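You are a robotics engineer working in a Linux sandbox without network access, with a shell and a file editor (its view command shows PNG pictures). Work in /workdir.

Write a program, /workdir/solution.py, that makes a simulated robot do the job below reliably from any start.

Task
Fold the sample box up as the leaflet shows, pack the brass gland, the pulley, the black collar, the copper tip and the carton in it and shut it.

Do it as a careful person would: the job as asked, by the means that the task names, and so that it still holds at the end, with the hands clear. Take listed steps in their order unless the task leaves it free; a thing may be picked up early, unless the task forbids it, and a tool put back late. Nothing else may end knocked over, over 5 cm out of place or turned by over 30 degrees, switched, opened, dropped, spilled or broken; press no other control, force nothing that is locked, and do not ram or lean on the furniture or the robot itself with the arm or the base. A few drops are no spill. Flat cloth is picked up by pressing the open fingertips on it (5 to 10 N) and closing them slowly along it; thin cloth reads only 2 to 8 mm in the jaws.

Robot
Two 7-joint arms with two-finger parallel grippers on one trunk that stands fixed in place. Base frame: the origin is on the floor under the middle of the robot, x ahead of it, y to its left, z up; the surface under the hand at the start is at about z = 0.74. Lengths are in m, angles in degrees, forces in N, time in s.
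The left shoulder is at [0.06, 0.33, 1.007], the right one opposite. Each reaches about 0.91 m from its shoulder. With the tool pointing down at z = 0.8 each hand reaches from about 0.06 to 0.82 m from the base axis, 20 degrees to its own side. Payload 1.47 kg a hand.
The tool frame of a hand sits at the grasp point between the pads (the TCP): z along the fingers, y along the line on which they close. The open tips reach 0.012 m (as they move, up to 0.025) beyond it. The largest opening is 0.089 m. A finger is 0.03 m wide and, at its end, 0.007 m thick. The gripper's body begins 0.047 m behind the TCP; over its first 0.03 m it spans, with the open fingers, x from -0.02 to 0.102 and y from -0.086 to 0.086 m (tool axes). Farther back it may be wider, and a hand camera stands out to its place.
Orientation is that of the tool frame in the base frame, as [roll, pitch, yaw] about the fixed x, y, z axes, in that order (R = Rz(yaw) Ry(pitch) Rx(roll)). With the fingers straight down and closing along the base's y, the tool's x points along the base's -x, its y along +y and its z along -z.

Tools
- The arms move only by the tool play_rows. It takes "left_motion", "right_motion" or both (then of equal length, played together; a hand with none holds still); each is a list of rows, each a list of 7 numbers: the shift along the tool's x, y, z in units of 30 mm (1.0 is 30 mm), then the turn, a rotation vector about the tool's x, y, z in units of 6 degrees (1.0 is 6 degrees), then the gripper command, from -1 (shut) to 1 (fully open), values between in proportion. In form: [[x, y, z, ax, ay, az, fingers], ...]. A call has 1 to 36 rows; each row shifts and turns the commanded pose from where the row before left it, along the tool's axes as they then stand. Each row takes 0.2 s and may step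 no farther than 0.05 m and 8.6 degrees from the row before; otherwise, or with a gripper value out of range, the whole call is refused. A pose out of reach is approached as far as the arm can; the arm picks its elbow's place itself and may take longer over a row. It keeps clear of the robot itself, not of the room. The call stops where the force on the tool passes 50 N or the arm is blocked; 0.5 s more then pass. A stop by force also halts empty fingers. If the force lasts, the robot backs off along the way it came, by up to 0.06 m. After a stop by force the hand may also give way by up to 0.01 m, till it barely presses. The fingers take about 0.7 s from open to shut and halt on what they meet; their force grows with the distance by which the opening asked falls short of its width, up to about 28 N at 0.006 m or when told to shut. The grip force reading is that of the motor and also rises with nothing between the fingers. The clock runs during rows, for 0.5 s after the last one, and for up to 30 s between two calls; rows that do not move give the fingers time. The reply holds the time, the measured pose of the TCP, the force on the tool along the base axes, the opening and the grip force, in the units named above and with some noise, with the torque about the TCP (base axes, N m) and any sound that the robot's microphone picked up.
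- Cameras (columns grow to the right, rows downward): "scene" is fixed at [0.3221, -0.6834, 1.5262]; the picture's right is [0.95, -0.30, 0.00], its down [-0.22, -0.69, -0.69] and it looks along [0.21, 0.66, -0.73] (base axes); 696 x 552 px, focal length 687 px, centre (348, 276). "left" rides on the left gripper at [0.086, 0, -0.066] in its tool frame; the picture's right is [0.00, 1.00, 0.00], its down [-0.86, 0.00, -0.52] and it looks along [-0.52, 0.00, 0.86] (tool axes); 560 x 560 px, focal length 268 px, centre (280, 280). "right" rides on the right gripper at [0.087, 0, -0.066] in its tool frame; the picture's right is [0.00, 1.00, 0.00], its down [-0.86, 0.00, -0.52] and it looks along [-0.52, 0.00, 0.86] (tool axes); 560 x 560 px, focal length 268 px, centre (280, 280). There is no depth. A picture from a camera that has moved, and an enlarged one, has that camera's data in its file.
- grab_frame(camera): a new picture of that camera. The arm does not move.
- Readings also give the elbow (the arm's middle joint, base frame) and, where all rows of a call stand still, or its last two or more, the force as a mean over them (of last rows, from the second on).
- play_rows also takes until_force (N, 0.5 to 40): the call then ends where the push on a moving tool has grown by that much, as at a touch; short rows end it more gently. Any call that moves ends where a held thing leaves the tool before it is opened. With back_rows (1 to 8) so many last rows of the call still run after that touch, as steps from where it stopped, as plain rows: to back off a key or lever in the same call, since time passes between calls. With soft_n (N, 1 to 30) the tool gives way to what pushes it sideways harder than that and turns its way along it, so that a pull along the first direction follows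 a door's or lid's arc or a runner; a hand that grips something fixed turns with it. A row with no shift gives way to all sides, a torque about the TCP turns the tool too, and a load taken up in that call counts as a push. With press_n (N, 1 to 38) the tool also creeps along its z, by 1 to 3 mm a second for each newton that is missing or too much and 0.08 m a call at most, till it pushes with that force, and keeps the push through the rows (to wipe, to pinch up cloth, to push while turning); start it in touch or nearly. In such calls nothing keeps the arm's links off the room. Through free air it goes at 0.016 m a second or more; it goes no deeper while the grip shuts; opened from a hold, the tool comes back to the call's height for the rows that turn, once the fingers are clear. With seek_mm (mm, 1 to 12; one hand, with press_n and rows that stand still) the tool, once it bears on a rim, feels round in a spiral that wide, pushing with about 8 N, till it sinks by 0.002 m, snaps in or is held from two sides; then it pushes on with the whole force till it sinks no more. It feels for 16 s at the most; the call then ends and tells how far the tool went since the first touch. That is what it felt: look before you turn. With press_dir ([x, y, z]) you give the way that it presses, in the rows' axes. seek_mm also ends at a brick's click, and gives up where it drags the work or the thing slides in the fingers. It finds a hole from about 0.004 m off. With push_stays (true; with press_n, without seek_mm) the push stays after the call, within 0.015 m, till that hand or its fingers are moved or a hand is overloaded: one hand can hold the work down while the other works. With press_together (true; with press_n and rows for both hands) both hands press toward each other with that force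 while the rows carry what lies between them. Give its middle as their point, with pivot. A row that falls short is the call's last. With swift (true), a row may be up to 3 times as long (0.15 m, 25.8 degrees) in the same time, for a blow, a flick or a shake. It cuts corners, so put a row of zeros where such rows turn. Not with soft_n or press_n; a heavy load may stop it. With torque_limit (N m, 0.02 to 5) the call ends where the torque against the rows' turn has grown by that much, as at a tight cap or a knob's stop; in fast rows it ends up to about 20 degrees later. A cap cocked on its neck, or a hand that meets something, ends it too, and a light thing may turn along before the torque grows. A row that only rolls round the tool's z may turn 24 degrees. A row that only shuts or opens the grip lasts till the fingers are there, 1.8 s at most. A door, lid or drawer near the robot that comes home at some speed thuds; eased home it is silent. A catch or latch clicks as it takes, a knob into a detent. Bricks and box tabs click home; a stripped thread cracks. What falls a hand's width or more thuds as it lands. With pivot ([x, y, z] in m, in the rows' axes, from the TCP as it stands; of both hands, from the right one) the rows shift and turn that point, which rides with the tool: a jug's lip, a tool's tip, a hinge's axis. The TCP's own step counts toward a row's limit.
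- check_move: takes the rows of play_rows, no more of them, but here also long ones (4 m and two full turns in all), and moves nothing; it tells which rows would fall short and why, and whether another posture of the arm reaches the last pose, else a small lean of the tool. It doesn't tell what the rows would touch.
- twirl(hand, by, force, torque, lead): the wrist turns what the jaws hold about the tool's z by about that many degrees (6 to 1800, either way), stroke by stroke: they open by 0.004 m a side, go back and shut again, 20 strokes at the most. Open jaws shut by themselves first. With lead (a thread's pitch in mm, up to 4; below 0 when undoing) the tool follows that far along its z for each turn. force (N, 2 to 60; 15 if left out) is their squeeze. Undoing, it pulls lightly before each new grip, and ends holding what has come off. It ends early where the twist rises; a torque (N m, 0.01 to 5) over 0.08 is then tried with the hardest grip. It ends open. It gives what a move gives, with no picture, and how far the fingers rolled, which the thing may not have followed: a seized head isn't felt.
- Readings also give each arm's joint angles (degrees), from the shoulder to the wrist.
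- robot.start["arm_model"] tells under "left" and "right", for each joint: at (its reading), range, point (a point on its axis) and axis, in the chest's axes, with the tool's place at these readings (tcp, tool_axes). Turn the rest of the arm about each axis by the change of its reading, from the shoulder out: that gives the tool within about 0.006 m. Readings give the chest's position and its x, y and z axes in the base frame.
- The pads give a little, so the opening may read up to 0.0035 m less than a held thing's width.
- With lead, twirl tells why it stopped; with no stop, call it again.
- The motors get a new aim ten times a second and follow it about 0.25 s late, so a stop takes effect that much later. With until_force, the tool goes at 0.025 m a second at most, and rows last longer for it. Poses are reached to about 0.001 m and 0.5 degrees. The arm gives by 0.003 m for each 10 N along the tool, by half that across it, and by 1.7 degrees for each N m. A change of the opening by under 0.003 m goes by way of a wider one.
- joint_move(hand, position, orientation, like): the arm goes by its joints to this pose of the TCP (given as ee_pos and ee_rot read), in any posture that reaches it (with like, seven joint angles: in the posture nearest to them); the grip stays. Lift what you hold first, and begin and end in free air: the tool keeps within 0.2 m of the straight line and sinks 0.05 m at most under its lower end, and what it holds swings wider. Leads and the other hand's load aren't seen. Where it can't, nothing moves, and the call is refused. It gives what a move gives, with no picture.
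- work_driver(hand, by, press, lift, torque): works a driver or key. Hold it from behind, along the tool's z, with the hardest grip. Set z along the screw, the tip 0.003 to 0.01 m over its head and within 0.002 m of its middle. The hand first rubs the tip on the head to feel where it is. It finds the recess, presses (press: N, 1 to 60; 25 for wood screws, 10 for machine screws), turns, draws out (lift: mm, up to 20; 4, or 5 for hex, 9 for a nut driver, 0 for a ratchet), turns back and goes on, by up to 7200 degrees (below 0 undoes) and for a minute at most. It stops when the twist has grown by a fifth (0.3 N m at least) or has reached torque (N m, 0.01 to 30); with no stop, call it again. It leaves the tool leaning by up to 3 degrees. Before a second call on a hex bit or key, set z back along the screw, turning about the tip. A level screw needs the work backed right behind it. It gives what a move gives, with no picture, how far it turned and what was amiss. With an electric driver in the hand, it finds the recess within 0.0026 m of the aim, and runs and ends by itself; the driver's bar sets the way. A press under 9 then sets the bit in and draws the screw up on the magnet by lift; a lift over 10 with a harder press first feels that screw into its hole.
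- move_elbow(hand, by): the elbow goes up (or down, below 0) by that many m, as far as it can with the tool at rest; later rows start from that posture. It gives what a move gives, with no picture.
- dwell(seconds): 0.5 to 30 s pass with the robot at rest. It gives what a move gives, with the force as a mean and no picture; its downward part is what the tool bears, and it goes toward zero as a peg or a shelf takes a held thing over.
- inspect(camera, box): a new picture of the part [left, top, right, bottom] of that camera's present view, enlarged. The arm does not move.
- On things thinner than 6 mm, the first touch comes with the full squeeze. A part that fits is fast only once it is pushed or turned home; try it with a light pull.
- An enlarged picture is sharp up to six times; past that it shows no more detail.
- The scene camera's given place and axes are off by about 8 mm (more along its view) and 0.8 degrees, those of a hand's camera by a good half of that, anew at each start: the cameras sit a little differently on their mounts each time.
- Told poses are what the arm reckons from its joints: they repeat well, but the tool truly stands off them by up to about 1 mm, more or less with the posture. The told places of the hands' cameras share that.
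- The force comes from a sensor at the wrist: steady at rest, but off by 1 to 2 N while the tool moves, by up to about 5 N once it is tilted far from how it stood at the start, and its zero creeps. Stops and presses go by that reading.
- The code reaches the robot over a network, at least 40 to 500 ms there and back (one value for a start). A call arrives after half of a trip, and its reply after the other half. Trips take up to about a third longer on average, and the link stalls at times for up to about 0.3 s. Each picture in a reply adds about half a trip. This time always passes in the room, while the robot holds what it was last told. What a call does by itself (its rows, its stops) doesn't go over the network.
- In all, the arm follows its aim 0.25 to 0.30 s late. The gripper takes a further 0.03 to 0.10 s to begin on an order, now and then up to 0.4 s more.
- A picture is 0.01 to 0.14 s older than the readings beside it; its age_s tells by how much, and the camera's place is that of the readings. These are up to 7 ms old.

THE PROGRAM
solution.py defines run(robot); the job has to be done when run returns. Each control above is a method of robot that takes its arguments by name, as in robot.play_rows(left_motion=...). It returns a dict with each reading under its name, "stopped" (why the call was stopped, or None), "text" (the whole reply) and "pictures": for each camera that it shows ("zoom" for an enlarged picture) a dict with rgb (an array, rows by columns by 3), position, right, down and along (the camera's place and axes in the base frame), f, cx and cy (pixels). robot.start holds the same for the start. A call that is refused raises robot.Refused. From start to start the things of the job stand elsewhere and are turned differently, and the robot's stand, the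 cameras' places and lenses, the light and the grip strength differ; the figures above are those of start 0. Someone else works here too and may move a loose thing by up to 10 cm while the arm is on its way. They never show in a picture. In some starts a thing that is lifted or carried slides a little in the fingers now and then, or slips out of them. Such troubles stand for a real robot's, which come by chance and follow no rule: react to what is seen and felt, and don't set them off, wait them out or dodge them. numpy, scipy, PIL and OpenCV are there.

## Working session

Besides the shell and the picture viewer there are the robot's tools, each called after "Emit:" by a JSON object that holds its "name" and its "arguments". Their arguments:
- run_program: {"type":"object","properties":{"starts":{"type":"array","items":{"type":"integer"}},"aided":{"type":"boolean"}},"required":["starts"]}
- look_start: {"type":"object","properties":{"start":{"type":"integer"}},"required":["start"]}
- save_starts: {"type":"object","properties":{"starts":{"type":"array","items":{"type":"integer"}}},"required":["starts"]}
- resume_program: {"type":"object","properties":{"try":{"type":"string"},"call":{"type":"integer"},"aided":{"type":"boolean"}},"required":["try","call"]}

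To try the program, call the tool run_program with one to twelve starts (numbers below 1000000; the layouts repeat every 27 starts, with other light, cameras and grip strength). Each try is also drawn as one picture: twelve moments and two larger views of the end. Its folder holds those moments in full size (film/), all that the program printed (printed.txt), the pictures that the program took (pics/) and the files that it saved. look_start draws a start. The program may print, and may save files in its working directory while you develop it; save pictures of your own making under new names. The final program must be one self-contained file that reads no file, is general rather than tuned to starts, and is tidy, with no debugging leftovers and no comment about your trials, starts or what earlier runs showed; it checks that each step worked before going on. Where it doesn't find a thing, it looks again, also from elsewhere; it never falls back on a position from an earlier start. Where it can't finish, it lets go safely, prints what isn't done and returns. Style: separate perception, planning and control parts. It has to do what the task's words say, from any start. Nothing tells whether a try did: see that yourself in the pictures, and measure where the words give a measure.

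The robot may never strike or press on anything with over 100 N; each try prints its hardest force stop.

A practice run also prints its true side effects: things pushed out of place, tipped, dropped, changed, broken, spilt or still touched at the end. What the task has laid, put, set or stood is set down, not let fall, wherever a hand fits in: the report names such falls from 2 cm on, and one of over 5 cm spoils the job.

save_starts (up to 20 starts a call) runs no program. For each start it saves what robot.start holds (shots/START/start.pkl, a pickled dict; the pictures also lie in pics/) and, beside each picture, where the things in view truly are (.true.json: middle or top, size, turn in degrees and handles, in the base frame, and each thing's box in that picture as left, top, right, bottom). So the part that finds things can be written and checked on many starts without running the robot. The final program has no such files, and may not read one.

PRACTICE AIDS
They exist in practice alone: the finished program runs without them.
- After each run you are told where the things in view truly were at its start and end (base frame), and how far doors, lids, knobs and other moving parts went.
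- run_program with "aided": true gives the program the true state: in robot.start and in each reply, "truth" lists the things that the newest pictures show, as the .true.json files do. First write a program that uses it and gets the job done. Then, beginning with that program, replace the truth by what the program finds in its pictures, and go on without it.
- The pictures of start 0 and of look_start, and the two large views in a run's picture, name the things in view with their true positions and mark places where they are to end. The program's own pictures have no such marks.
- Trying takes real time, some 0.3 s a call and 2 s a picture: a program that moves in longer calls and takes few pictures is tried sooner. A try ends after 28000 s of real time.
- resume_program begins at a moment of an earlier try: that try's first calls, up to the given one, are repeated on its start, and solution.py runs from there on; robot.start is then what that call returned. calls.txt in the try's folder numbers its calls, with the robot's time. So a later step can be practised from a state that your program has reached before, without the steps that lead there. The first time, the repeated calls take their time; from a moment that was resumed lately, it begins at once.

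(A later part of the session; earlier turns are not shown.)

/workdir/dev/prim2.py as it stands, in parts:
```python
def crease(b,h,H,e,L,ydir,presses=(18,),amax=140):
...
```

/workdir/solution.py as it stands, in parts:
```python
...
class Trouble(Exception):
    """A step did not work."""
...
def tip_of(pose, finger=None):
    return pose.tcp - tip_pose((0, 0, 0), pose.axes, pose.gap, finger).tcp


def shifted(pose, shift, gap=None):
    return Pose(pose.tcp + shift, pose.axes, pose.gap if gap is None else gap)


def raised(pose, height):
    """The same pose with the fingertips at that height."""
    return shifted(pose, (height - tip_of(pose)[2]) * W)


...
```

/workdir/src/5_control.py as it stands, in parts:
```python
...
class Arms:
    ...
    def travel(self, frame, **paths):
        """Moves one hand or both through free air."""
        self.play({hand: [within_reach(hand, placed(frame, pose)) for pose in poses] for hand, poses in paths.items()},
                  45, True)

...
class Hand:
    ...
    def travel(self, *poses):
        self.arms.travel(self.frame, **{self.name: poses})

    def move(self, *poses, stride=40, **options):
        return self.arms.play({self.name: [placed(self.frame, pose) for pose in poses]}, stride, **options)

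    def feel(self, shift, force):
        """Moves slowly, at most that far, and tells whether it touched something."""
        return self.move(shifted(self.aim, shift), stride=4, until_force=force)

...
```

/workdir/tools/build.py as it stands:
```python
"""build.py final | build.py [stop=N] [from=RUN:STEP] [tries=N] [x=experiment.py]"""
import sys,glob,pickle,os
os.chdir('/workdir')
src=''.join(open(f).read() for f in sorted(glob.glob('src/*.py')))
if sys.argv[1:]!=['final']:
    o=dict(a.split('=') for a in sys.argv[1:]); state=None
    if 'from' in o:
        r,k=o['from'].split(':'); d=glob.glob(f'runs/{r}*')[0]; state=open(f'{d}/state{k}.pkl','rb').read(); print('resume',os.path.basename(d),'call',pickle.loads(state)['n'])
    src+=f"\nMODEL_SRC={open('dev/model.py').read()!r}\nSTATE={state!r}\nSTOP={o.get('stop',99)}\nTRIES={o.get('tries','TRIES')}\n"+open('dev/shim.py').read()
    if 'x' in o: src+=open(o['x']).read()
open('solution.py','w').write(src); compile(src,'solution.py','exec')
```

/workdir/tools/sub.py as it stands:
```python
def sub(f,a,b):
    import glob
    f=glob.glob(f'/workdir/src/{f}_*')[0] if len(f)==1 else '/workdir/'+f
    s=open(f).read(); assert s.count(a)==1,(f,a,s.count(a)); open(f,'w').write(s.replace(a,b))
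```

```bash
cd /workdir; cat src/5_control.py; cat dev/exp.py
```

```text
# ======================================================================================================
# Control
# ======================================================================================================

MAX_ROWS = 36
MAX_TURN = 8.0
GIVE = 0.55
UPRIGHT_ARM_JOINTS = [4, -3, 0, 98, 0, 85]


class Slipped(Trouble):
    """A part left the fingers."""


class OutOfReach(Trouble):
    """An arm has come to the end of its reach or of a joint."""


class Arms:
    """Turns poses in the base frame into rows, and keeps track of where each hand has been told to be."""

    def __init__(self, robot):
        self.robot, self.reply = robot, robot.start
        self.aim = {hand: self.measured(hand) for hand in HANDS}
        self.force_zero = {hand: np.zeros(3) for hand in HANDS}
        self.carrying = None
        self.clicks = 0

    def measured(self, hand):
        return Pose(1000 * vec(*self.reply[hand + "_ee_pos"]),
                    Rotation.from_euler("xyz", self.reply[hand + "_ee_rot"], degrees=True).as_matrix(),
                    min(1000 * self.reply[hand + "_finger_gap"], 89))

    def force(self, hand):
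        return vec(*self.reply[hand + "_ft_force"]) - self.force_zero[hand]

    def picture(self, hand):
        return self.robot.grab_frame(camera=hand)["pictures"][hand]

    def steps(self, hand, poses, stride, free):
        """Cuts the way through the poses into rows. In free air the hand turns the way its wrist allows."""
        last, way = self.aim[hand], []
        joint = SIGN[hand] * self.reply[hand + "_joint angles"][6]
        twisted = joint + wrap(twist(hand, last) - joint)
        for pose in poses:
            (lean, side), (next_lean, next_side) = lean_and_heading(last.axes), lean_and_heading(pose.axes)
            roll = wrap(next_side - side)
            twisted += roll - wrap(heading(wrist_offset(hand, pose)) - heading(wrist_offset(hand, last)))
            if free and abs(twisted) > 180:
                roll, twisted = roll - 360 * np.sign(twisted), wrap(twisted)
            bend = np.linalg.norm(next_lean - lean)
            count = int(max(np.linalg.norm(pose.tcp - last.tcp) / stride, (abs(roll) + bend) / MAX_TURN)) + 1
            for t in np.arange(1, count + 1) / count:
                tilt = Rotation.from_rotvec(np.radians(lean + t * (next_lean - lean))).as_matrix()
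                way.append(Pose(last.tcp + t * (pose.tcp - last.tcp), tilt @ tool_axes(bearing(side + t * roll)),
                                last.gap + t * (pose.gap - last.gap)))
            last = pose
        gap = self.aim[hand].gap
        for index, pose in enumerate(way):
            gap = pose.gap if abs(pose.gap - gap) > 3.05 or pose.gap == 0 else gap
            way[index] = pose._replace(gap=gap)
        return way

    def rows(self, hand, way):
        rows = []
        for last, pose in zip([self.aim[hand]] + way, way):
            rotation = Rotation.from_matrix(last.axes.T @ pose.axes).as_rotvec(degrees=True)
            rows.append([*((pose.tcp - last.tcp) @ last.axes / 30), *(rotation / 6), min(pose.gap / 44.5 - 1, 1)])
        return np.array(rows).tolist()

    def play(self, paths, stride=40, free=False, **options):
        """Moves the hands through their poses. Tells whether a touch that was asked for ended the move."""
        ways = {hand: self.steps(hand, poses, stride, free) for hand, poses in paths.items()}
        length = max(map(len, ways.values())) + free
        ways = {hand: way + way[-1:] * (length - len(way)) for hand, way in ways.items()}
        done = 0
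        while done < length:
            batch = {hand: way[done:done + MAX_ROWS] for hand, way in ways.items()}
            try:
                self.reply = self.robot.play_rows(
                    **{hand + "_motion": self.rows(hand, way) for hand, way in batch.items()}, **options)
            except self.robot.Refused as refusal:
                raise Trouble(f"a move was refused: {refusal}") from refusal
            self.clicks += sum(heard.count("click") for heard in re.findall("heard:.*", self.reply["text"]))
            stop = self.reply["stopped"]
            if not stop:
                self.check_reach({hand: way[-1] for hand, way in batch.items()})
                for hand, way in batch.items():
                    self.arrive(hand, way[-1], free and done + MAX_ROWS >= length, options)
                done += MAX_ROWS
                continue
            row = int((re.findall(r"row (\d+)", stop) or [1])[0])
            touched = "as much as was asked" in stop
            for hand, way in batch.items():
                self.halt(hand, way[:row], touched)
            if touched:
                return True
            if "held thing left" not in stop:
                raise Trouble(stop)
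            if self.carrying:
                raise Slipped(f"the {self.carrying} left the fingers")
            return self.play({hand: way[done + row - 1:] for hand, way in ways.items()}, stride, free, **options)
        return False

    def check_reach(self, targets):
        short = re.search(r"(left|right) hand out of reach", self.reply["text"])
        if short and any(np.linalg.norm(self.measured(hand).tcp - target.tcp) > 5 for hand, target in targets.items()):
            self.aim.update({hand: self.measured(hand)._replace(gap=target.gap) for hand, target in targets.items()})
            raise OutOfReach(f"the {short[1]} hand does not reach a pose")

    def arrive(self, hand, target, free, options):
        """Corrects the reckoning of the told pose by the measured one, where that can be done."""
        measured, force = self.measured(hand), self.force(hand)
        miss = measured.tcp - target.tcp
        self.aim[hand] = target
        if "press_n" in options:
            direction = target.axes @ options["press_dir"]
            self.aim[hand] = shifted(target, direction * (direction @ (miss - GIVE * force)))
        elif free:
            self.force_zero[hand] = self.force_zero[hand] + force
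            error = Rotation.from_matrix(target.axes.T @ measured.axes).as_rotvec()
            trust = 1 if np.linalg.norm(miss) > 1.2 else 0.3
            self.aim[hand] = Pose(target.tcp + trust * miss,
                                  target.axes @ Rotation.from_rotvec(0.3 * error).as_matrix(), target.gap)
        elif np.linalg.norm(miss - GIVE * force) > 2 + 0.4 * np.linalg.norm(force):
            self.aim[hand] = shifted(target, miss - GIVE * force)

    def halt(self, hand, way, on_line):
        """After a stop the told pose is the measured one or, after a touch, the nearest one on the way."""
        measured, nearest = self.measured(hand), []
        for last, pose in zip([self.aim[hand]] + way, way):
            leg = pose.tcp - last.tcp
            nearest.append(shifted(pose, -leg * np.clip((pose.tcp - measured.tcp) @ leg / max(leg @ leg, 1e-9), 0, 1)))
        self.aim[hand] = (min(nearest, key=lambda pose: np.linalg.norm(pose.tcp - measured.tcp)) if on_line
                          else measured._replace(gap=way[-1].gap))

    def travel(self, frame, **paths):
        """Moves one hand or both through free air."""
        self.play({hand: [within_reach(hand, placed(frame, pose)) for pose in poses] for hand, poses in paths.items()},
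                  45, True)

    def swing(self, hand, pose):
        """Goes to a pose by the joints, into the posture with the elbow up and the shoulder's joints near zero."""
        angles = Rotation.from_matrix(pose.axes).as_euler("xyz", degrees=True)
        like = [*UPRIGHT_ARM_JOINTS, self.reply[hand + "_joint angles"][6]]
        self.reply = self.robot.joint_move(hand=hand, position=(pose.tcp / 1000).tolist(), orientation=angles.tolist(),
                                           like=like)
        self.aim[hand] = self.measured(hand)._replace(gap=self.aim[hand].gap)

    def is_overstretched(self, hand):
        """Whether the elbow has gone through its straight place: rows cannot bend it back from there."""
        return self.reply[hand + "_joint angles"][3] < 24

    def is_wound(self, hand):
        """Whether the shoulder's joints have wound up against each other, which costs reach."""
        return abs(self.reply[hand + "_joint angles"][2]) > 50

    def unwind(self, hand):
        """With the upper arm upright, these joints can turn back while the tool stays nearly at rest."""
        Hand(self, hand, ROOM).rise(200)
        self.travel(ROOM, **{hand: [upright_arm_pose(hand)]})
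        self.reply = self.robot.move_elbow(hand=hand, by=0.3)
        self.swing(hand, self.measured(hand))


class Hand:
    """One hand, with poses and directions given in a frame on the table."""

    def __init__(self, arms, name, frame):
        self.arms, self.name, self.frame = arms, name, frame

    @property
    def aim(self):
        return seen_from(self.frame, self.arms.aim[self.name])

    @property
    def pose(self):
        return seen_from(self.frame, self.arms.measured(self.name))

    @property
    def force(self):
        return self.arms.force(self.name) @ self.frame.axes

    @property
    def grips(self):
        """Whether something keeps the fingers from closing as far as they were told."""
        return self.pose.gap > self.aim.gap + (3 if self.aim.gap else 1.5)

    def travel(self, *poses):
        self.arms.travel(self.frame, **{self.name: poses})

    def move(self, *poses, stride=40, **options):
        return self.arms.play({self.name: [placed(self.frame, pose) for pose in poses]}, stride, **options)

    def feel(self, shift, force):
        """Moves slowly, at most that far, and tells whether it touched something."""
        return self.move(shifted(self.aim, shift), stride=4, until_force=force)

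    def press(self, direction, force, poses=None, **options):
        direction = (direction / np.linalg.norm(direction)) @ self.aim.axes
        self.move(*(poses or [self.aim] * 6), press_n=force, press_dir=direction.tolist(), **options)

    def grip(self, gap):
        self.move(*[self.aim._replace(gap=gap)] * 2)
        return self.pose.gap

    def squeeze(self):
        """Shuts the fingers and keeps on till what they hold has stopped giving way."""
        gap, last = self.grip(0), np.inf
        while last - gap > 0.3:
            gap, last = self.grip(0), gap
        return gap

    def rise(self, height):
        """Goes straight up or, where the arm cannot, up and a little toward the shoulder."""
        above = raised(self.aim, max(height, tip_of(self.aim)[2]))
        nearer = shifted(above, 70 * bearing(heading(self.frame.to_local(shoulder(self.name)) - above.tcp)))
        if self.arms.is_overstretched(self.name):
            self.arms.swing(self.name, placed(self.frame, shifted(nearer, 40 * W)))
            return
        try:
            self.travel(above)
        except OutOfReach:
            self.travel(nearer)

    @contextmanager
    def holding_down(self, pose, force, brace=0 * U, height=CARD, arc=()):
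        """Presses the card on the table, braced toward a side; the hand comes and goes from above or along an arc.
        The press is slanted toward the shoulder, because the arm gives away from it under the load."""
        if arc:
            self.travel(shifted(arc[0], 40 * W), arc[0])
            self.move(*arc[1:], pose, stride=10)
        else:
            self.travel(raised(pose, 85), pose)
        outward = bearing(heading(wrist_offset(self.name, self.arms.aim[self.name])) - self.frame.yaw)
        direction = -W - 0.55 * outward + 0.2 * brace
        self.press(direction, force / np.linalg.norm(direction), [self.aim] * 8, push_stays=True)
        if not height - 5 < tip_of(self.pose)[2] < tip_of(pose)[2] or self.force[2] < force / 2:
            raise Trouble("the card is not held down")
        yield
        self.move(shifted(pose, -5 * direction), *arc[::-1], stride=10)
        self.rise(85)

    def pinch(self, pose, opening, thickness):
        """Comes steeply from above, shuts the fingers, and checks that they hold that much card."""
        self.travel(shifted(pose, 30 * W - 30 * pose.axes[:, 2], opening))
        self.move(pose._replace(gap=opening), stride=20)
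        self.shut_on(thickness)

    def shut_on(self, thickness):
        gap = self.grip(0)
        if not thickness - 1.6 < gap < thickness + 2.5:
            raise Trouble(f"the fingers hold {gap:.1f} mm instead of {thickness:.0f} mm of card")

    def unpinch(self, opening=30, distance=60):
        self.grip(opening)
        self.travel(shifted(self.aim, -distance * self.aim.axes[:, 2]))

    def lift_edge(self, crease, camera):
        """Presses a pad on a panel's free edge and lifts it by friction, unless it is raised and gives way.
        Gives the crease where it was felt."""
        start = edge_pose(crease, camera)
        self.travel(raised(start, 80), raised(start, 36))
        if not self.feel(-39 * W, 2) or tip_of(self.pose, crease.outward)[2] > 2.5:
            raise Trouble("the fingertip does not find the table beside the card")
        self.move(shifted(self.aim, -0.5 * W))
        if not self.feel(-16 * crease.outward, 5):
            self.travel(raised(start, 10))
            return crease
        self.press(-crease.outward, 13)
        felt = (tip_of(self.pose, crease.outward) - crease.hinge) @ crease.outward - crease.length
        crease = crease._replace(hinge=crease.hinge + np.clip(felt + 1, -6, 6) * crease.outward)

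        def edge(a):
            return crease.length * (crease.outward * cos(a) + W * sin(a))
        for low, high in itertools.pairwise(np.linspace(0, 60, 5)):
            arc = [shifted(self.aim, edge(a) - edge(low)) for a in np.linspace(low, high, 5)[1:]]
            self.press(-edge((low + high) / 2), 13, arc)
            if np.linalg.norm(tip_of(self.pose, crease.outward) - crease.hinge) < crease.length - 9:
                raise Trouble("the card's edge slid off the pad")
        self.travel(shifted(self.aim, 38 * crease.outward))
        return crease

    def fold_over(self, crease, camera, angle, limit, force):
        """Folds a panel from `angle` on past upright, so that it springs back to about upright.
        A panel that was seen only a little raised may really lie flat."""
        if angle < 36:
            crease, angle = self.lift_edge(crease, camera), 28
        else:
            self.travel(raised(shifted(pad_push(crease, camera, angle), 14 * crease.outward), 80))
        self.move(shifted(pad_push(crease, camera, angle), 8 * crease.outward))
        self.move(*[pad_push(crease, camera, a) for a in np.append(np.arange(angle, limit, 8), limit)])
        if force:
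            self.press(-crease.outward * sin(limit) + W * cos(limit), force)
        self.move(*[pad_push(crease, camera, a, 26) for a in np.linspace(limit - 10, 0.42 * limit, 7)])
        self.rise(TRAVEL_HEIGHT)


def experiment(job):
    b=job.arms.robot.T.get('sample box')
    if b and abs(b['centre'][0]-.479)<.003 and abs(b['centre'][1]-.084)<.003:
        def old(angle):
            grip, bend = side_grip("left", 32, 24, -U, -22), turn(V, angle)
            return Pose(BACK_HINGE + bend @ (grip.tcp - BACK_HINGE), bend @ grip.axes, 0)
        _cs=choose_stations; globals()['choose_stations']=lambda t,b:(globals().update(tipping_grip=lambda a:shifted(old(a),15*U)),_cs(t,b),globals().update(tipping_grip=old))[1]; L('OLD LEAN')
    return 0
_feel=Hand.feel
def feel(self,shift,force):
    r=_feel(self,shift,force); L('   FEEL',shift,r,'pads',[tip_of(self.pose,s*self.pose.axes[:,1]) for s in (1,-1)],self.arms.reply['text'][-200:].replace('\n','|') if not r else ''); return r
Hand.feel=feel
_j=Spy.joints
Spy.joints=lambda s,h,o:(' J'+str([round(x) for x in o[h+'_joint angles']]).replace(' ','')) if 'back wall' in s.job.scene.folds and 'left wing' not in s.job.scene.folds else _j(s,h,o)
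```

```bash
cd /workdir; for s in 14 50 53; do echo == $s; sed -n "/^## 12/,\$p" runs/116_start$s/log.txt | cut -c1-200 | head -24; done; grep -n "CARD =\|^CARD\|FLAP\b" src/*.py | head; sed -n 316,336p src/6_job.py
```

```text
== 14
## 12 fold the flap (resume at call 278)
279 540s L(151,130,130)g59.6 R(137,-130,130)g0.0    box(-0,-2;-0.1)  
280 542s L(255,-1,150)g59.6    box(-0,-2;-0.2)  
281 544s R(121,0,72)g0.0    box(-0,-2;-0.1)  
   MOVED sample box [ 7.  0. 29.] tilt 24
282 546s R(145,-0,11)g0.0    box(7,-2;-0.2 tilt24)  
283 548s R(144,-3,8)g0.0 F(-4,-1,29)  P25  box(9,-2;-0.1 tilt27)  
284 550s L(254,-0,35)g59.6    box(9,-2;-0.1 tilt27)  
285 552s L(254,-1,4)g59.6 touch   box(9,-2;-0.1 tilt27)  
   FEEL [ -0.  -0. -39.] True pads [array([283.5,  -0.7,   0.5]), array([224.2,  -0.5,   6.7])] 
286 553s L(255,-1,3)g59.6 F(-1,0,2)    box(9,-2;-0.1 tilt27)  
287 555s L(250,0,3)g60.0 F(2,-1,1) touch   box(9,-2;-0.1 tilt27)  
   FEEL [-16.  -0.  -0.] True pads [array([280.2,   0.2,   0.3]), array([220.5,   0.4,   6.4])] 
288 556s L(248,1,7)g62.4 F(12,-2,-0)  P13 lf=7 box(9,-2;-0.1 tilt27)  
289 558s L(246,1,16)g62.4 F(12,-2,1)  P13 lf=21 box(9,-2;-0.1 tilt27)  
290 560s L(241,1,25)g62.4 F(10,-1,3)  P13 lf=38 box(8,-2;-0.1 tilt27)  
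291 561s L(233,0,33)g62.4 F(9,0,6)  P13 lf=54 box(8,-2;-0.1 tilt27)  
292 563s L(224,0,38)g62.0 F(7,1,9)  P13 lf=70 box(8,-2;-0.1 tilt27)  
293 564s L(254,0,28)g60.0   lf=33 box(8,-2;-0.1 tilt27)  
294 565s L(255,-0,13)g60.0    box(8,-2;-0.1 tilt27)  
295 568s L(223,-0,33)g26.0 F(3,1,2)   lf=106 box(8,-1;-0.1 tilt27)  
296 570s L(255,-0,21)g25.6   lf=53 box(8,-1;-0.1 tilt27)  
297 572s L(256,-0,150)g25.6    box(8,-1;-0.1 tilt27)  
   MOVED sample box [ -8.  -1. -32.] tilt 0
== 50
## 12 fold the flap (resume at call 284)
285 536s L(150,130,130)g59.5 R(136,-130,130)g0.0    box(0,-0;-0.3)  
286 538s L(255,0,149)g59.5    box(0,-0;-0.4)  
287 539s R(122,0,71)g0.0    box(0,-0;-0.3)  
   MOVED sample box [ 7.  0. 30.] tilt 25
288 542s R(146,1,11)g0.0    box(7,-0;-0.3 tilt25)  
289 544s R(145,-2,7)g0.0 F(-4,1,26)  P25  box(8,-0;-0.3 tilt27)  
290 545s L(254,0,36)g59.5    box(8,-0;-0.3 tilt27)  
291 548s L(255,-0,4)g59.5 touch   box(9,-0;-0.3 tilt27)  
   FEEL [ -0.  -0. -39.] True pads [array([284.5,  -0.2,   0.9]), array([225.3,  -0.2,   7. ])] 
292 550s L(255,-0,4)g60.0 F(0,-1,2)    box(9,-0;-0.3 tilt27)  
293 551s L(251,0,4)g60.0 F(1,0,2) touch   box(9,-0;-0.3 tilt27)  
   FEEL [-16.  -0.  -0.] True pads [array([280.4,   0.4,   1.1]), array([220.7,   0.4,   6.8])] 
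294 553s L(249,0,6)g61.9 F(14,-1,-0)  P13 lf=4 box(9,-0;-0.3 tilt27)  
295 554s L(246,1,15)g61.9 F(13,-1,-0)  P13 lf=19 box(8,-0;-0.3 tilt27)  
296 556s L(242,0,25)g61.9 F(12,-0,3)  P13 lf=36 box(8,-0;-0.3 tilt27)  
297 557s L(234,1,32)g61.9 F(10,0,6)  P13 lf=53 box(8,-0;-0.3 tilt27)  
298 558s L(225,0,37)g61.7 F(8,1,9)  P13 lf=69 box(8,-0;-0.3 tilt27)  !!CLEAR 7
299 560s L(255,1,29)g59.5   lf=32 box(8,-0;-0.3 tilt27)  
300 561s L(254,-1,12)g59.5    box(8,-0;-0.3 tilt27)  
301 564s L(223,-1,32)g26.9 F(3,1,3)   lf=106 box(8,-0;-0.3 tilt27)  
302 566s L(256,-1,21)g26.4   lf=53 box(8,-0;-0.3 tilt27)  
303 568s L(256,-1,150)g26.4    box(8,-0;-0.3 tilt27)  
   MOVED sample box [ -8.   0. -32.] tilt 0
== 53
## 12 fold the flap (resume at call 329)
330 640s L(150,130,129)g59.6 R(137,-130,130)g0.0    box(1,-1;-0.2)  
331 642s L(254,-0,150)g59.6    box(1,-1;-0.3)  
332 644s R(122,-1,71)g0.0    box(1,-1;-0.2)  
   MOVED sample box [ 6.  0. 28.] tilt 24
333 646s R(145,1,12)g0.0    box(7,-1;-0.2 tilt24)  
334 648s R(144,-1,8)g0.0 F(-3,4,26)  P25  box(7,-1;-0.3 tilt24)  
335 650s L(254,-0,36)g59.9    box(7,-1;-0.3 tilt24)  
336 652s L(254,-1,4)g59.9 touch   box(7,-1;-0.3 tilt24)  
   FEEL [ -0.  -0. -39.] True pads [array([283.6,  -1.1,   0.5]), array([224.1,  -1. ,   6.8])] 
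337 654s L(255,-1,3)g59.9 F(-1,0,3)    box(7,-1;-0.3 tilt24)  
338 655s L(249,-1,3)g59.9 F(1,1,1) touch   box(7,-1;-0.3 tilt24)  
   FEEL [-16.  -0.  -0.] True pads [array([279.3,  -0.7,   0.2]), array([219.7,  -0.8,   6.1])] 
339 657s L(248,-0,6)g62.4 F(13,-0,-0)  P13 lf=6 box(7,-1;-0.3 tilt24)  
340 659s L(246,-0,15)g62.4 F(12,0,0)  P13 lf=20 box(7,-1;-0.2 tilt24)  
341 660s L(240,-1,25)g62.4 F(11,-0,3)  P13 lf=37 box(7,-1;-0.2 tilt24)  
342 662s L(233,-1,32)g61.9 F(9,0,6)  P13 lf=54 box(7,-1;-0.2 tilt24)  
343 663s L(224,-1,37)g61.9 F(8,0,9)  P13 lf=70 box(7,-1;-0.2 tilt24)  !!CLEAR 8
344 665s L(255,-1,29)g59.9   lf=32 box(7,-1;-0.2 tilt24)  
345 667s L(254,1,11)g59.9    box(7,-1;-0.2 tilt24)  
346 670s L(221,1,31)g26.9 F(3,-0,2)   lf=108 box(7,-1;-0.2 tilt24)  
347 673s L(254,0,21)g26.0   lf=54 box(7,-1;-0.2 tilt24)  
348 674s L(254,-0,149)g26.0    box(7,-1;-0.2 tilt24)  
   MOVED sample box [ -7.   0. -29.] tilt 0
src/2_models.py:5:CARD = 3.0
src/4_planning.py:13:FLAP = Crease(vec(242.6, 0, 1.5), U, 35.5)
src/4_planning.py:375:    poses += [("left", raised(edge_pose(FLAP, V), height)) for height in (0, TRAVEL_HEIGHT)]
src/6_job.py:451:        self.fold_on_lid("flap", "left", FLAP, V, flap_holder_pose(), 118, 0)

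    # --- folding ------------------------------------------------------------------------------------------

    def fold_panel(self, name, hand, crease, camera, holding, limit, force, arc=()):
        """This hand folds a panel over while the other one holds the card down."""
        pusher, holder = self.hands(first=hand)
        self.stand_by(**{hand: edge_pose(crease, camera), holder.name: holding})
        pusher.travel(raised(edge_pose(crease, camera), TRAVEL_HEIGHT))
        angle = self.scene.folds.setdefault(name, 0)
        self.scene.springy.add(name)
        with holder.holding_down(holding, 28, crease.outward, arc=arc):
            pusher.fold_over(crease, camera, angle, limit, force)

    def fold_on_lid(self, name, hand, crease, camera, holding, limit, force):
        """The raised lid is pressed flat for this. That tips the tray up, so the tray is pressed down afterwards."""
        self.drag_to(1)
        self.fold_panel(name, hand, crease, camera, holding, limit, force, lid_arc(holding))
        holder, pressing = self.hands(first=hand)[1], tray_press(holding)
        holder.travel(shifted(holder.aim, 30 * W), raised(pressing, 115), raised(pressing, 55))
        holder.move(pressing, stride=10)
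```

```bash
cd /workdir; grep -n "def edge_pose" -A14 src/4_planning.py; grep -n "def flap_holder_pose" -A10 src/4_planning.py;  grep -n "def lid_holder_pose" -A10 src/4_planning.py; grep -h "FEEL \[ -0.  -0. -39" runs/116_*/log.txt | cut -c1-140; grep -h "FEEL \[-16" runs/116_*/log.txt | cut -c1-140
```

```text
101:def edge_pose(crease, camera):
102-    """One pad on the table, a little beyond a panel's free edge."""
103-    point = (crease.hinge + (crease.length + 7) * crease.outward) * (1, 1, 0)
104-    return tip_pose(point, tool_axes(camera, crease.outward, 6), 60, crease.outward)
105-
106-
107-def pad_push(crease, camera, angle, gap=None):
108-    """One pad behind a panel that stands at that angle."""
109-    lean, depth = np.interp(angle, (90, 135), (6, 16)), crease.length / 4.5
110-    axes = tool_axes(camera, crease.outward, lean)
111-    along, behind = (crease.outward * cos(a) + W * sin(a) for a in (angle, angle - 90))
112-    point = crease.hinge + CARD / 2 * behind + crease.length * along + depth * (
113-        axes[:, 2] if angle < 90 - lean else -along)
114-    return tip_pose(point, axes, gap or np.interp(angle, (50, 100), (60, 26)), crease.outward)
115-
194:def flap_holder_pose():
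195-    return holding_pose(145, 0, -U, -U, 20)
196-
197-
198-def latch_pose():
199-    return tip_pose((DOUBLE_WALL_U + 4, 60, 60), tool_axes(U, V, 35), 0)
200-
201-
202-def side_grip(hand, u, height, camera, lean):
203-    """The fingers on the side wall, which they hold upright; the wrist leans toward the lid."""
204-    return pinch_pose((u, 86.8 * SIGN[hand], height), tool_axes(camera, U, lean))
97:def lid_holder_pose(hand):
98-    return holding_pose(190, 44 * SIGN[hand], U, SIGN[hand] * V, 12)
99-
100-
101-def edge_pose(crease, camera):
102-    """One pad on the table, a little beyond a panel's free edge."""
103-    point = (crease.hinge + (crease.length + 7) * crease.outward) * (1, 1, 0)
104-    return tip_pose(point, tool_axes(camera, crease.outward, 6), 60, crease.outward)
105-
106-
107-def pad_push(crease, camera, angle, gap=None):
   FEEL [ -0.  -0. -39.] True pads [array([-0.6, 76.9,  7. ]), array([ -0.5, 139. ,   0.6])] 
   FEEL [ -0.  -0. -39.] True pads [array([  -0.6, -139.3,    0.7]), array([ -0.5, -77.2,   7.1])] 
   FEEL [ -0.  -0. -39.] True pads [array([-170.1,    0.1,    0.7]), array([-110.4,    0. ,    7.1])] 
   FEEL [ -0.  -0. -39.] True pads [array([188.8,  65.8,   6.8]), array([188.9, 125.5,   0.5])] 
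   FEEL [ -0.  -0. -39.] True pads [array([ 189.6, -125.1,    0.7]), array([189.5, -65.8,   6.9])] 
   FEEL [ -0.  -0. -39.] True pads [array([283.5,  -0.7,   0.5]), array([224.2,  -0.5,   6.7])] 
   FEEL [ -0.  -0. -39.] True pads [array([-0.2, 76.5,  7.1]), array([ -0.2, 137.9,   0.8])] 
   FEEL [ -0.  -0. -39.] True pads [array([  -0.5, -138.2,    0.5]), array([ -0.7, -79. ,   6.8])] 
   FEEL [ -0.  -0. -39.] True pads [array([-169.8,   -0.3,    0.6]), array([-109.6,   -0.3,    6.9])] 
   FEEL [ -0.  -0. -39.] True pads [array([188.8,  64.2,   7.2]), array([188.6, 125.8,   0.9])] 
   FEEL [ -0.  -0. -39.] True pads [array([ 189.7, -126. ,    0.2]), array([189.6, -64.6,   6.4])] 
   FEEL [ -0.  -0. -39.] True pads [array([284.5,  -0.2,   0.9]), array([225.3,  -0.2,   7. ])] 
   FEEL [ -0.  -0. -39.] True pads [array([-0.3, 77.1,  8.7]), array([ -0.4, 138.7,   2. ])] 
   FEEL [ -0.  -0. -39.] True pads [array([  -1.1, -139.5,    0.6]), array([ -1.2, -77.8,   7. ])] 
   FEEL [ -0.  -0. -39.] True pads [array([-170.4,    0.5,    0.8]), array([-111.1,    0.5,    7. ])] 
   FEEL [ -0.  -0. -39.] True pads [array([189.1,  64.1,   8.9]), array([189.3, 125.7,   2.2])] 
   FEEL [ -0.  -0. -39.] True pads [array([ 189.9, -127.2,    0.4]), array([189.7, -64.9,   6.9])] 
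   FEEL [ -0.  -0. -39.] True pads [array([284.6,   0.1,   2.8]), array([224.8,  -0.1,   9. ])] 
   FEEL [ -0.  -0. -39.] True pads [array([284.6,  -0.3,   2.9]), array([224.9,  -0.3,   9.1])] 
   FEEL [ -0.  -0. -39.] True pads [array([-1.3, 78.8,  6.1]), array([ -1.4, 138.1,   0.1])] 
   FEEL [ -0.  -0. -39.] True pads [array([  -0.7, -138.9,    0.6]), array([ -0.9, -77.6,   7.2])] 
   FEEL [ -0.  -0. -39.] True pads [array([-170.7,   -0.4,    0.6]), array([-110.5,   -0.7,    6.8])] 
   FEEL [ -0.  -0. -39.] True pads [array([190. ,  65.5,   6.3]), array([190. , 125.1,   0.2])] 
   FEEL [ -0.  -0. -39.] True pads [array([ 189.9, -127.2,    0.5]), array([189.4, -65.2,   7.1])] 
   FEEL [ -0.  -0. -39.] True pads [array([283.6,  -1.1,   0.5]), array([224.1,  -1. ,   6.8])] 
   FEEL [-16.  -0.  -0.] True pads [array([280.2,   0.2,   0.3]), array([220.5,   0.4,   6.4])] 
   FEEL [-16.  -0.  -0.] True pads [array([280.4,   0.4,   1.1]), array([220.7,   0.4,   6.8])] 
   FEEL [-16.  -0.  -0.] True pads [array([279.3,  -0.7,   0.2]), array([219.7,  -0.8,   6.1])] 
```

```bash
cd /workdir; cat > /tmp/e.py <<'EOF'
exec(open('/workdir/tools/sub.py').read())
sub('5', '''    def lift_edge(self, crease, camera):
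''', '''    def touch_table(self, pose, outward):
        """Lowers a pad beside the card. A high touch may be on the card, so it is repeated farther out.
        Tells by how much."""
        for beyond, highest in ((0, 2.5), (7, 4.5)):
            self.travel(raised(shifted(pose, beyond * outward), 36))
            if self.feel(-39 * W, 2) and tip_of(self.pose, outward)[2] < highest:
                return beyond
        raise Trouble("the fingertip does not find the table beside the card")

    def lift_edge(self, crease, camera):
''')
sub('5', '''        self.travel(raised(start, 80), raised(start, 36))
        if not self.feel(-39 * W, 2) or tip_of(self.pose, crease.outward)[2] > 2.5:
            raise Trouble("the fingertip does not find the table beside the card")
        self.move(shifted(self.aim, -0.5 * W))
        if not self.feel(-16 * crease.outward, 5):
''', '''        self.travel(raised(start, 80))
        beyond = self.touch_table(start, crease.outward)
        self.move(shifted(self.aim, -0.5 * W))
        if not self.feel(-(16 + beyond) * crease.outward, 5):
''')
EOF
python3 /tmp/e.py; python3 tools/build.py final; python3 -c "import ast;ast.parse(open('solution.py').read())"; cp solution.py keep/solution_v8.py; rm -rf keep/src_v8; cp -r src keep/src_v8; wc solution.py; grep -n "\[2\] *[<>]\|[<>] *tip_of" src/5_control.py src/6_job.py
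```

```text
 2017 11438 97940 solution.py
src/5_control.py:238:        if not height - 5 < tip_of(self.pose)[2] < tip_of(pose)[2] or self.force[2] < force / 2:
src/5_control.py:264:            if self.feel(-39 * W, 2) and tip_of(self.pose, outward)[2] < highest:
src/6_job.py:497:        if hand.move(pose, until_force=4) and hand.pose.tcp[2] > pose.tcp[2] + 3:
src/6_job.py:518:            while hand.move(shifted(pose, -5 * W, gap), until_force=2.5) and hand.pose.tcp[2] < height - 1.5:
src/6_job.py:525:        if hand.pose.tcp[2] > pose.tcp[2] + 10:
```

Emit:
{"name": "run_program", "arguments": {"starts": [78,80,114,95,96,125,100,102,108,110,112,117]}}

```text
start 78: the program ran to its end; ended at 858 s after 483 calls; force stops 0; side effects: none; picture: runs/117_start78/film.png
truly, at the start (base frame, m): sample box middle [0.479, 0.084, 0.741], turned -94.0 degrees; brass gland middle [0.558, 0.3, 0.753], turned -44.0 degrees; sample box inside top [0.48, 0.084, 0.743], turned -94.0 degrees; pulley middle [0.472, 0.295, 0.75], turned -71.0 degrees; black collar middle [0.707, 0.251, 0.749], turned -16.0 degrees; copper tip middle [0.561, -0.126, 0.755], turned -62.0 degrees; carton middle [0.431, -0.265, 0.751], turned 39.0 degrees; sample box right side middle [0.472, -0.025, 0.741], turned to 0.0 degrees (shut 90.0, open 0.0); sample box right front ear middle [0.378, -0.019, 0.741], turned to -0.0 degrees (shut 90.0, open 0.0); sample box right back ear middle [0.563, -0.03, 0.741], turned to 0.0 degrees (shut 90.0, open 0.0); sample box left side middle [0.486, 0.193, 0.741], turned to 0.0 degrees (shut 90.0, open 0.0); sample box front wall middle [0.387, 0.09, 0.741], turned to -0.0 degrees (shut 90.0, open 0.0); sample box left back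 ear middle [0.577, 0.187, 0.741], turned to 0.0 degrees (shut 90.0, open 0.0); sample box left front ear middle [0.391, 0.199, 0.741], turned to -0.0 degrees (shut 90.0, open 0.0); sample box back wall middle [0.57, 0.079, 0.741], turned to -0.0 degrees (shut 90.0, open 0.0); sample box wall top middle [0.361, 0.092, 0.741], turned to -0.0 degrees (shut 90.0, open 0.0)
truly, at the end (base frame, m): sample box inside top [0.407, 0.092, 0.743], turned -90.0 degrees; sample box left side middle [0.406, 0.179, 0.764], turned to 90.1 degrees (shut 90.0, open 0.0); sample box left lid wing middle [0.411, 0.175, 0.766], turned to 88.7 degrees (shut 90.0, open 0.0); sample box wall top middle [0.339, 0.092, 0.787], turned to 82.7 degrees (shut 90.0, open 0.0); sample box lid middle [0.412, 0.092, 0.783], turned to 95.6 degrees (shut 90.0, open 0.0); sample box inner wall middle [0.343, 0.092, 0.765], turned to 96.3 degrees (shut 90.0, open 0.0); sample box front wall middle [0.336, 0.092, 0.764], turned to 89.4 degrees (shut 90.0, open 0.0); sample box lid flap middle [0.348, 0.092, 0.762], turned to 84.0 degrees (shut 90.0, open 0.0); sample box back wall middle [0.475, 0.092, 0.764], turned to 87.4 degrees (shut 90.0, open 0.0); sample box right lid wing middle [0.41, 0.01, 0.766], turned to 88.4 degrees (shut 90.0, open 0.0); sample box right side middle [0.405, 0.006, 0.764], turned to 89.8 degrees (shut 90.0, open 0.0)
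truly, parts that move: sample box right side turns from 90 (shut) to 0 (open) degrees: 0 at the start, 0 to 145.3 on the way, 89.8 at the end; sample box right front ear turns from 90 (shut) to 0 (open) degrees: -0 at the start, -23.4 to 172 on the way, 89.6 at the end; sample box right back ear turns from 90 (shut) to 0 (open) degrees: 0 at the start, -23.3 to 172 on the way, 89.4 at the end; sample box left side turns from 90 (shut) to 0 (open) degrees: 0 at the start, 0 to 146 on the way, 90.1 at the end; sample box front wall turns from 90 (shut) to 0 (open) degrees: -0 at the start, -0.2 to 90.7 on the way, 89.4 at the end; sample box left back ear turns from 90 (shut) to 0 (open) degrees: 0 at the start, -25 to 172 on the way, 89.4 at the end; sample box left front ear turns from 90 (shut) to 0 (open) degrees: -0 at the start, -25 to 172 on the way, 89.6 at the end; sample box back wall turns from 90 (shut) to 0 (open) degrees: -0 at the start, -0 to 90.6 on the way, 87.4 at the end
The box is packed and shut.

start 80: the program ran to its end; ended at 938 s after 509 calls; force stops 1, the hardest at 50 N; side effects: none; picture: runs/117_start80/film.png
truly, at the start (base frame, m): sample box middle [0.543, -0.082, 0.741], turned -69.0 degrees; brass gland middle [0.575, 0.136, 0.753], turned -2.0 degrees; sample box inside top [0.544, -0.081, 0.743], turned -69.0 degrees; pulley middle [0.639, 0.248, 0.75], turned -28.0 degrees; black collar middle [0.672, 0.139, 0.749], turned 113.0 degrees; copper tip middle [0.51, -0.294, 0.755], turned -1.0 degrees; carton middle [0.702, -0.254, 0.751], turned -69.0 degrees; sample box left side middle [0.503, 0.02, 0.741], turned to 0.0 degrees (shut 90.0, open 0.0); sample box left front ear middle [0.416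, -0.014, 0.741], turned to -0.0 degrees (shut 90.0, open 0.0); sample box inner wall middle [0.409, -0.133, 0.741], turned to -0.0 degrees (shut 90.0, open 0.0); sample box wall top middle [0.433, -0.124, 0.741], turned to -0.0 degrees (shut 90.0, open 0.0); sample box right front ear middle [0.494, -0.217, 0.741], turned to -0.0 degrees (shut 90.0, open 0.0); sample box front wall middle [0.457, -0.115, 0.741], turned to -0.0 degrees (shut 90.0, open 0.0); sample box left back ear middle [0.589, 0.053, 0.741], turned to 0.0 degrees (shut 90.0, open 0.0); sample box right side middle [0.582, -0.184, 0.741], turned to 0.0 degrees (shut 90.0, open 0.0); sample box left lid wing middle [0.676, 0.076, 0.741], turned to 0.0 degrees (shut 90.0, open 0.0)
truly, at the end (base frame, m): sample box middle [0.477, 0.079, 0.741], turned -90.0 degrees; sample box inside top [0.479, 0.079, 0.743], turned -90.0 degrees; sample box left side middle [0.478, 0.166, 0.764], turned to 89.6 degrees (shut 90.0, open 0.0); sample box left lid wing middle [0.483, 0.162, 0.767], turned to 88.5 degrees (shut 90.0, open 0.0); sample box wall top middle [0.411, 0.08, 0.787], turned to 81.3 degrees (shut 90.0, open 0.0); sample box front wall middle [0.408, 0.08, 0.764], turned to 89.4 degrees (shut 90.0, open 0.0); sample box inner wall middle [0.415, 0.08, 0.765], turned to 98.0 degrees (shut 90.0, open 0.0); sample box lid flap middle [0.419, 0.08, 0.763], turned to 84.2 degrees (shut 90.0, open 0.0); sample box lid middle [0.484, 0.079, 0.784], turned to 95.0 degrees (shut 90.0, open 0.0); sample box back wall middle [0.547, 0.079, 0.764], turned to 87.3 degrees (shut 90.0, open 0.0)
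truly, parts that move: sample box left side turns from 90 (shut) to 0 (open) degrees: 0 at the start, -0.1 to 145.7 on the way, 89.6 at the end; sample box left front ear turns from 90 (shut) to 0 (open) degrees: -0 at the start, -24.2 to 172 on the way, 89.6 at the end; sample box inner wall turns from 90 (shut) to 0 (open) degrees: -0 at the start, -0 to 128.4 on the way, 98 at the end; sample box wall top turns from 90 (shut) to 0 (open) degrees: -0 at the start, -0 to 85.2 on the way, 81.3 at the end; sample box right front ear turns from 90 (shut) to 0 (open) degrees: -0 at the start, -22.8 to 172 on the way, 89.6 at the end; sample box front wall turns from 90 (shut) to 0 (open) degrees: -0 at the start, -0.2 to 90.7 on the way, 89.4 at the end; sample box left back ear turns from 90 (shut) to 0 (open) degrees: 0 at the start, -24.2 to 172 on the way, 89.4 at the end; sample box right side turns from 90 (shut) to 0 (open) degrees: 0 at the start, 0 to 145.2 on the way, 89.6 at the end
The box is packed and shut.

start 114: the program ran to its end; ended at 929 s after 464 calls; force stops 0; side effects: none; picture: runs/117_start114/film.png
truly, at the start (base frame, m): sample box middle [0.576, 0.095, 0.741], turned -116.0 degrees; brass gland middle [0.593, 0.48, 0.753], turned 116.0 degrees; sample box inside top [0.577, 0.094, 0.743], turned -116.0 degrees; pulley middle [0.668, 0.413, 0.75], turned 156.0 degrees; black collar middle [0.51, 0.449, 0.749], turned 164.0 degrees; copper tip middle [0.617, -0.111, 0.755], turned 107.0 degrees; carton middle [0.53, -0.197, 0.751], turned -13.0 degrees; sample box right front ear middle [0.443, 0.037, 0.741], turned to -0.0 degrees (shut 90.0, open 0.0); sample box right side middle [0.528, -0.004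, 0.741], turned to 0.0 degrees (shut 90.0, open 0.0); sample box right back ear middle [0.61, -0.043, 0.741], turned to 0.0 degrees (shut 90.0, open 0.0); sample box front wall middle [0.493, 0.134, 0.741], turned to -0.0 degrees (shut 90.0, open 0.0); sample box wall top middle [0.47, 0.146, 0.741], turned to -0.0 degrees (shut 90.0, open 0.0); sample box inner wall middle [0.447, 0.157, 0.741], turned to 0.0 degrees (shut 90.0, open 0.0); sample box left front ear middle [0.538, 0.234, 0.741], turned to -0.0 degrees (shut 90.0, open 0.0); sample box back wall middle [0.658, 0.055, 0.741], turned to -0.0 degrees (shut 90.0, open 0.0); sample box right lid wing middle [0.696, -0.073, 0.741], turned to 0.0 degrees (shut 90.0, open 0.0)
truly, at the end (base frame, m): sample box inside top [0.44, 0.091, 0.743], turned -90.0 degrees; sample box left side middle [0.439, 0.178, 0.764], turned to 90.1 degrees (shut 90.0, open 0.0); sample box left lid wing middle [0.444, 0.174, 0.767], turned to 89.3 degrees (shut 90.0, open 0.0); sample box wall top middle [0.373, 0.091, 0.787], turned to 83.0 degrees (shut 90.0, open 0.0); sample box front wall middle [0.369, 0.091, 0.764], turned to 89.4 degrees (shut 90.0, open 0.0); sample box inner wall middle [0.376, 0.091, 0.765], turned to 96.7 degrees (shut 90.0, open 0.0); sample box lid flap middle [0.381, 0.091, 0.763], turned to 83.7 degrees (shut 90.0, open 0.0); sample box lid middle [0.446, 0.091, 0.784], turned to 95.1 degrees (shut 90.0, open 0.0); sample box back wall middle [0.509, 0.092, 0.764], turned to 87.3 degrees (shut 90.0, open 0.0); sample box right side middle [0.439, 0.005, 0.764], turned to 90.4 degrees (shut 90.0, open 0.0)
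truly, parts that move: sample box right front ear turns from 90 (shut) to 0 (open) degrees: -0 at the start, -23 to 172 on the way, 89.6 at the end; sample box right side turns from 90 (shut) to 0 (open) degrees: 0 at the start, 0 to 145.2 on the way, 90.4 at the end; sample box right back ear turns from 90 (shut) to 0 (open) degrees: 0 at the start, -23 to 172 on the way, 89.4 at the end; sample box front wall turns from 90 (shut) to 0 (open) degrees: -0 at the start, -0.2 to 90.7 on the way, 89.4 at the end; sample box wall top turns from 90 (shut) to 0 (open) degrees: -0 at the start, -0 to 88.3 on the way, 83 at the end; sample box inner wall turns from 90 (shut) to 0 (open) degrees: 0 at the start, 0 to 126.5 on the way, 96.7 at the end; sample box left front ear turns from 90 (shut) to 0 (open) degrees: -0 at the start, -24.3 to 172 on the way, 89.6 at the end; sample box back wall turns from 90 (shut) to 0 (open) degrees: -0 at the start, -0.2 to 90.7 on the way, 87.3 at the end
The box is packed and shut.

start 95: the program ran to its end; ended at 852 s after 484 calls; force stops 0; side effects: none; picture: runs/117_start95/film.png
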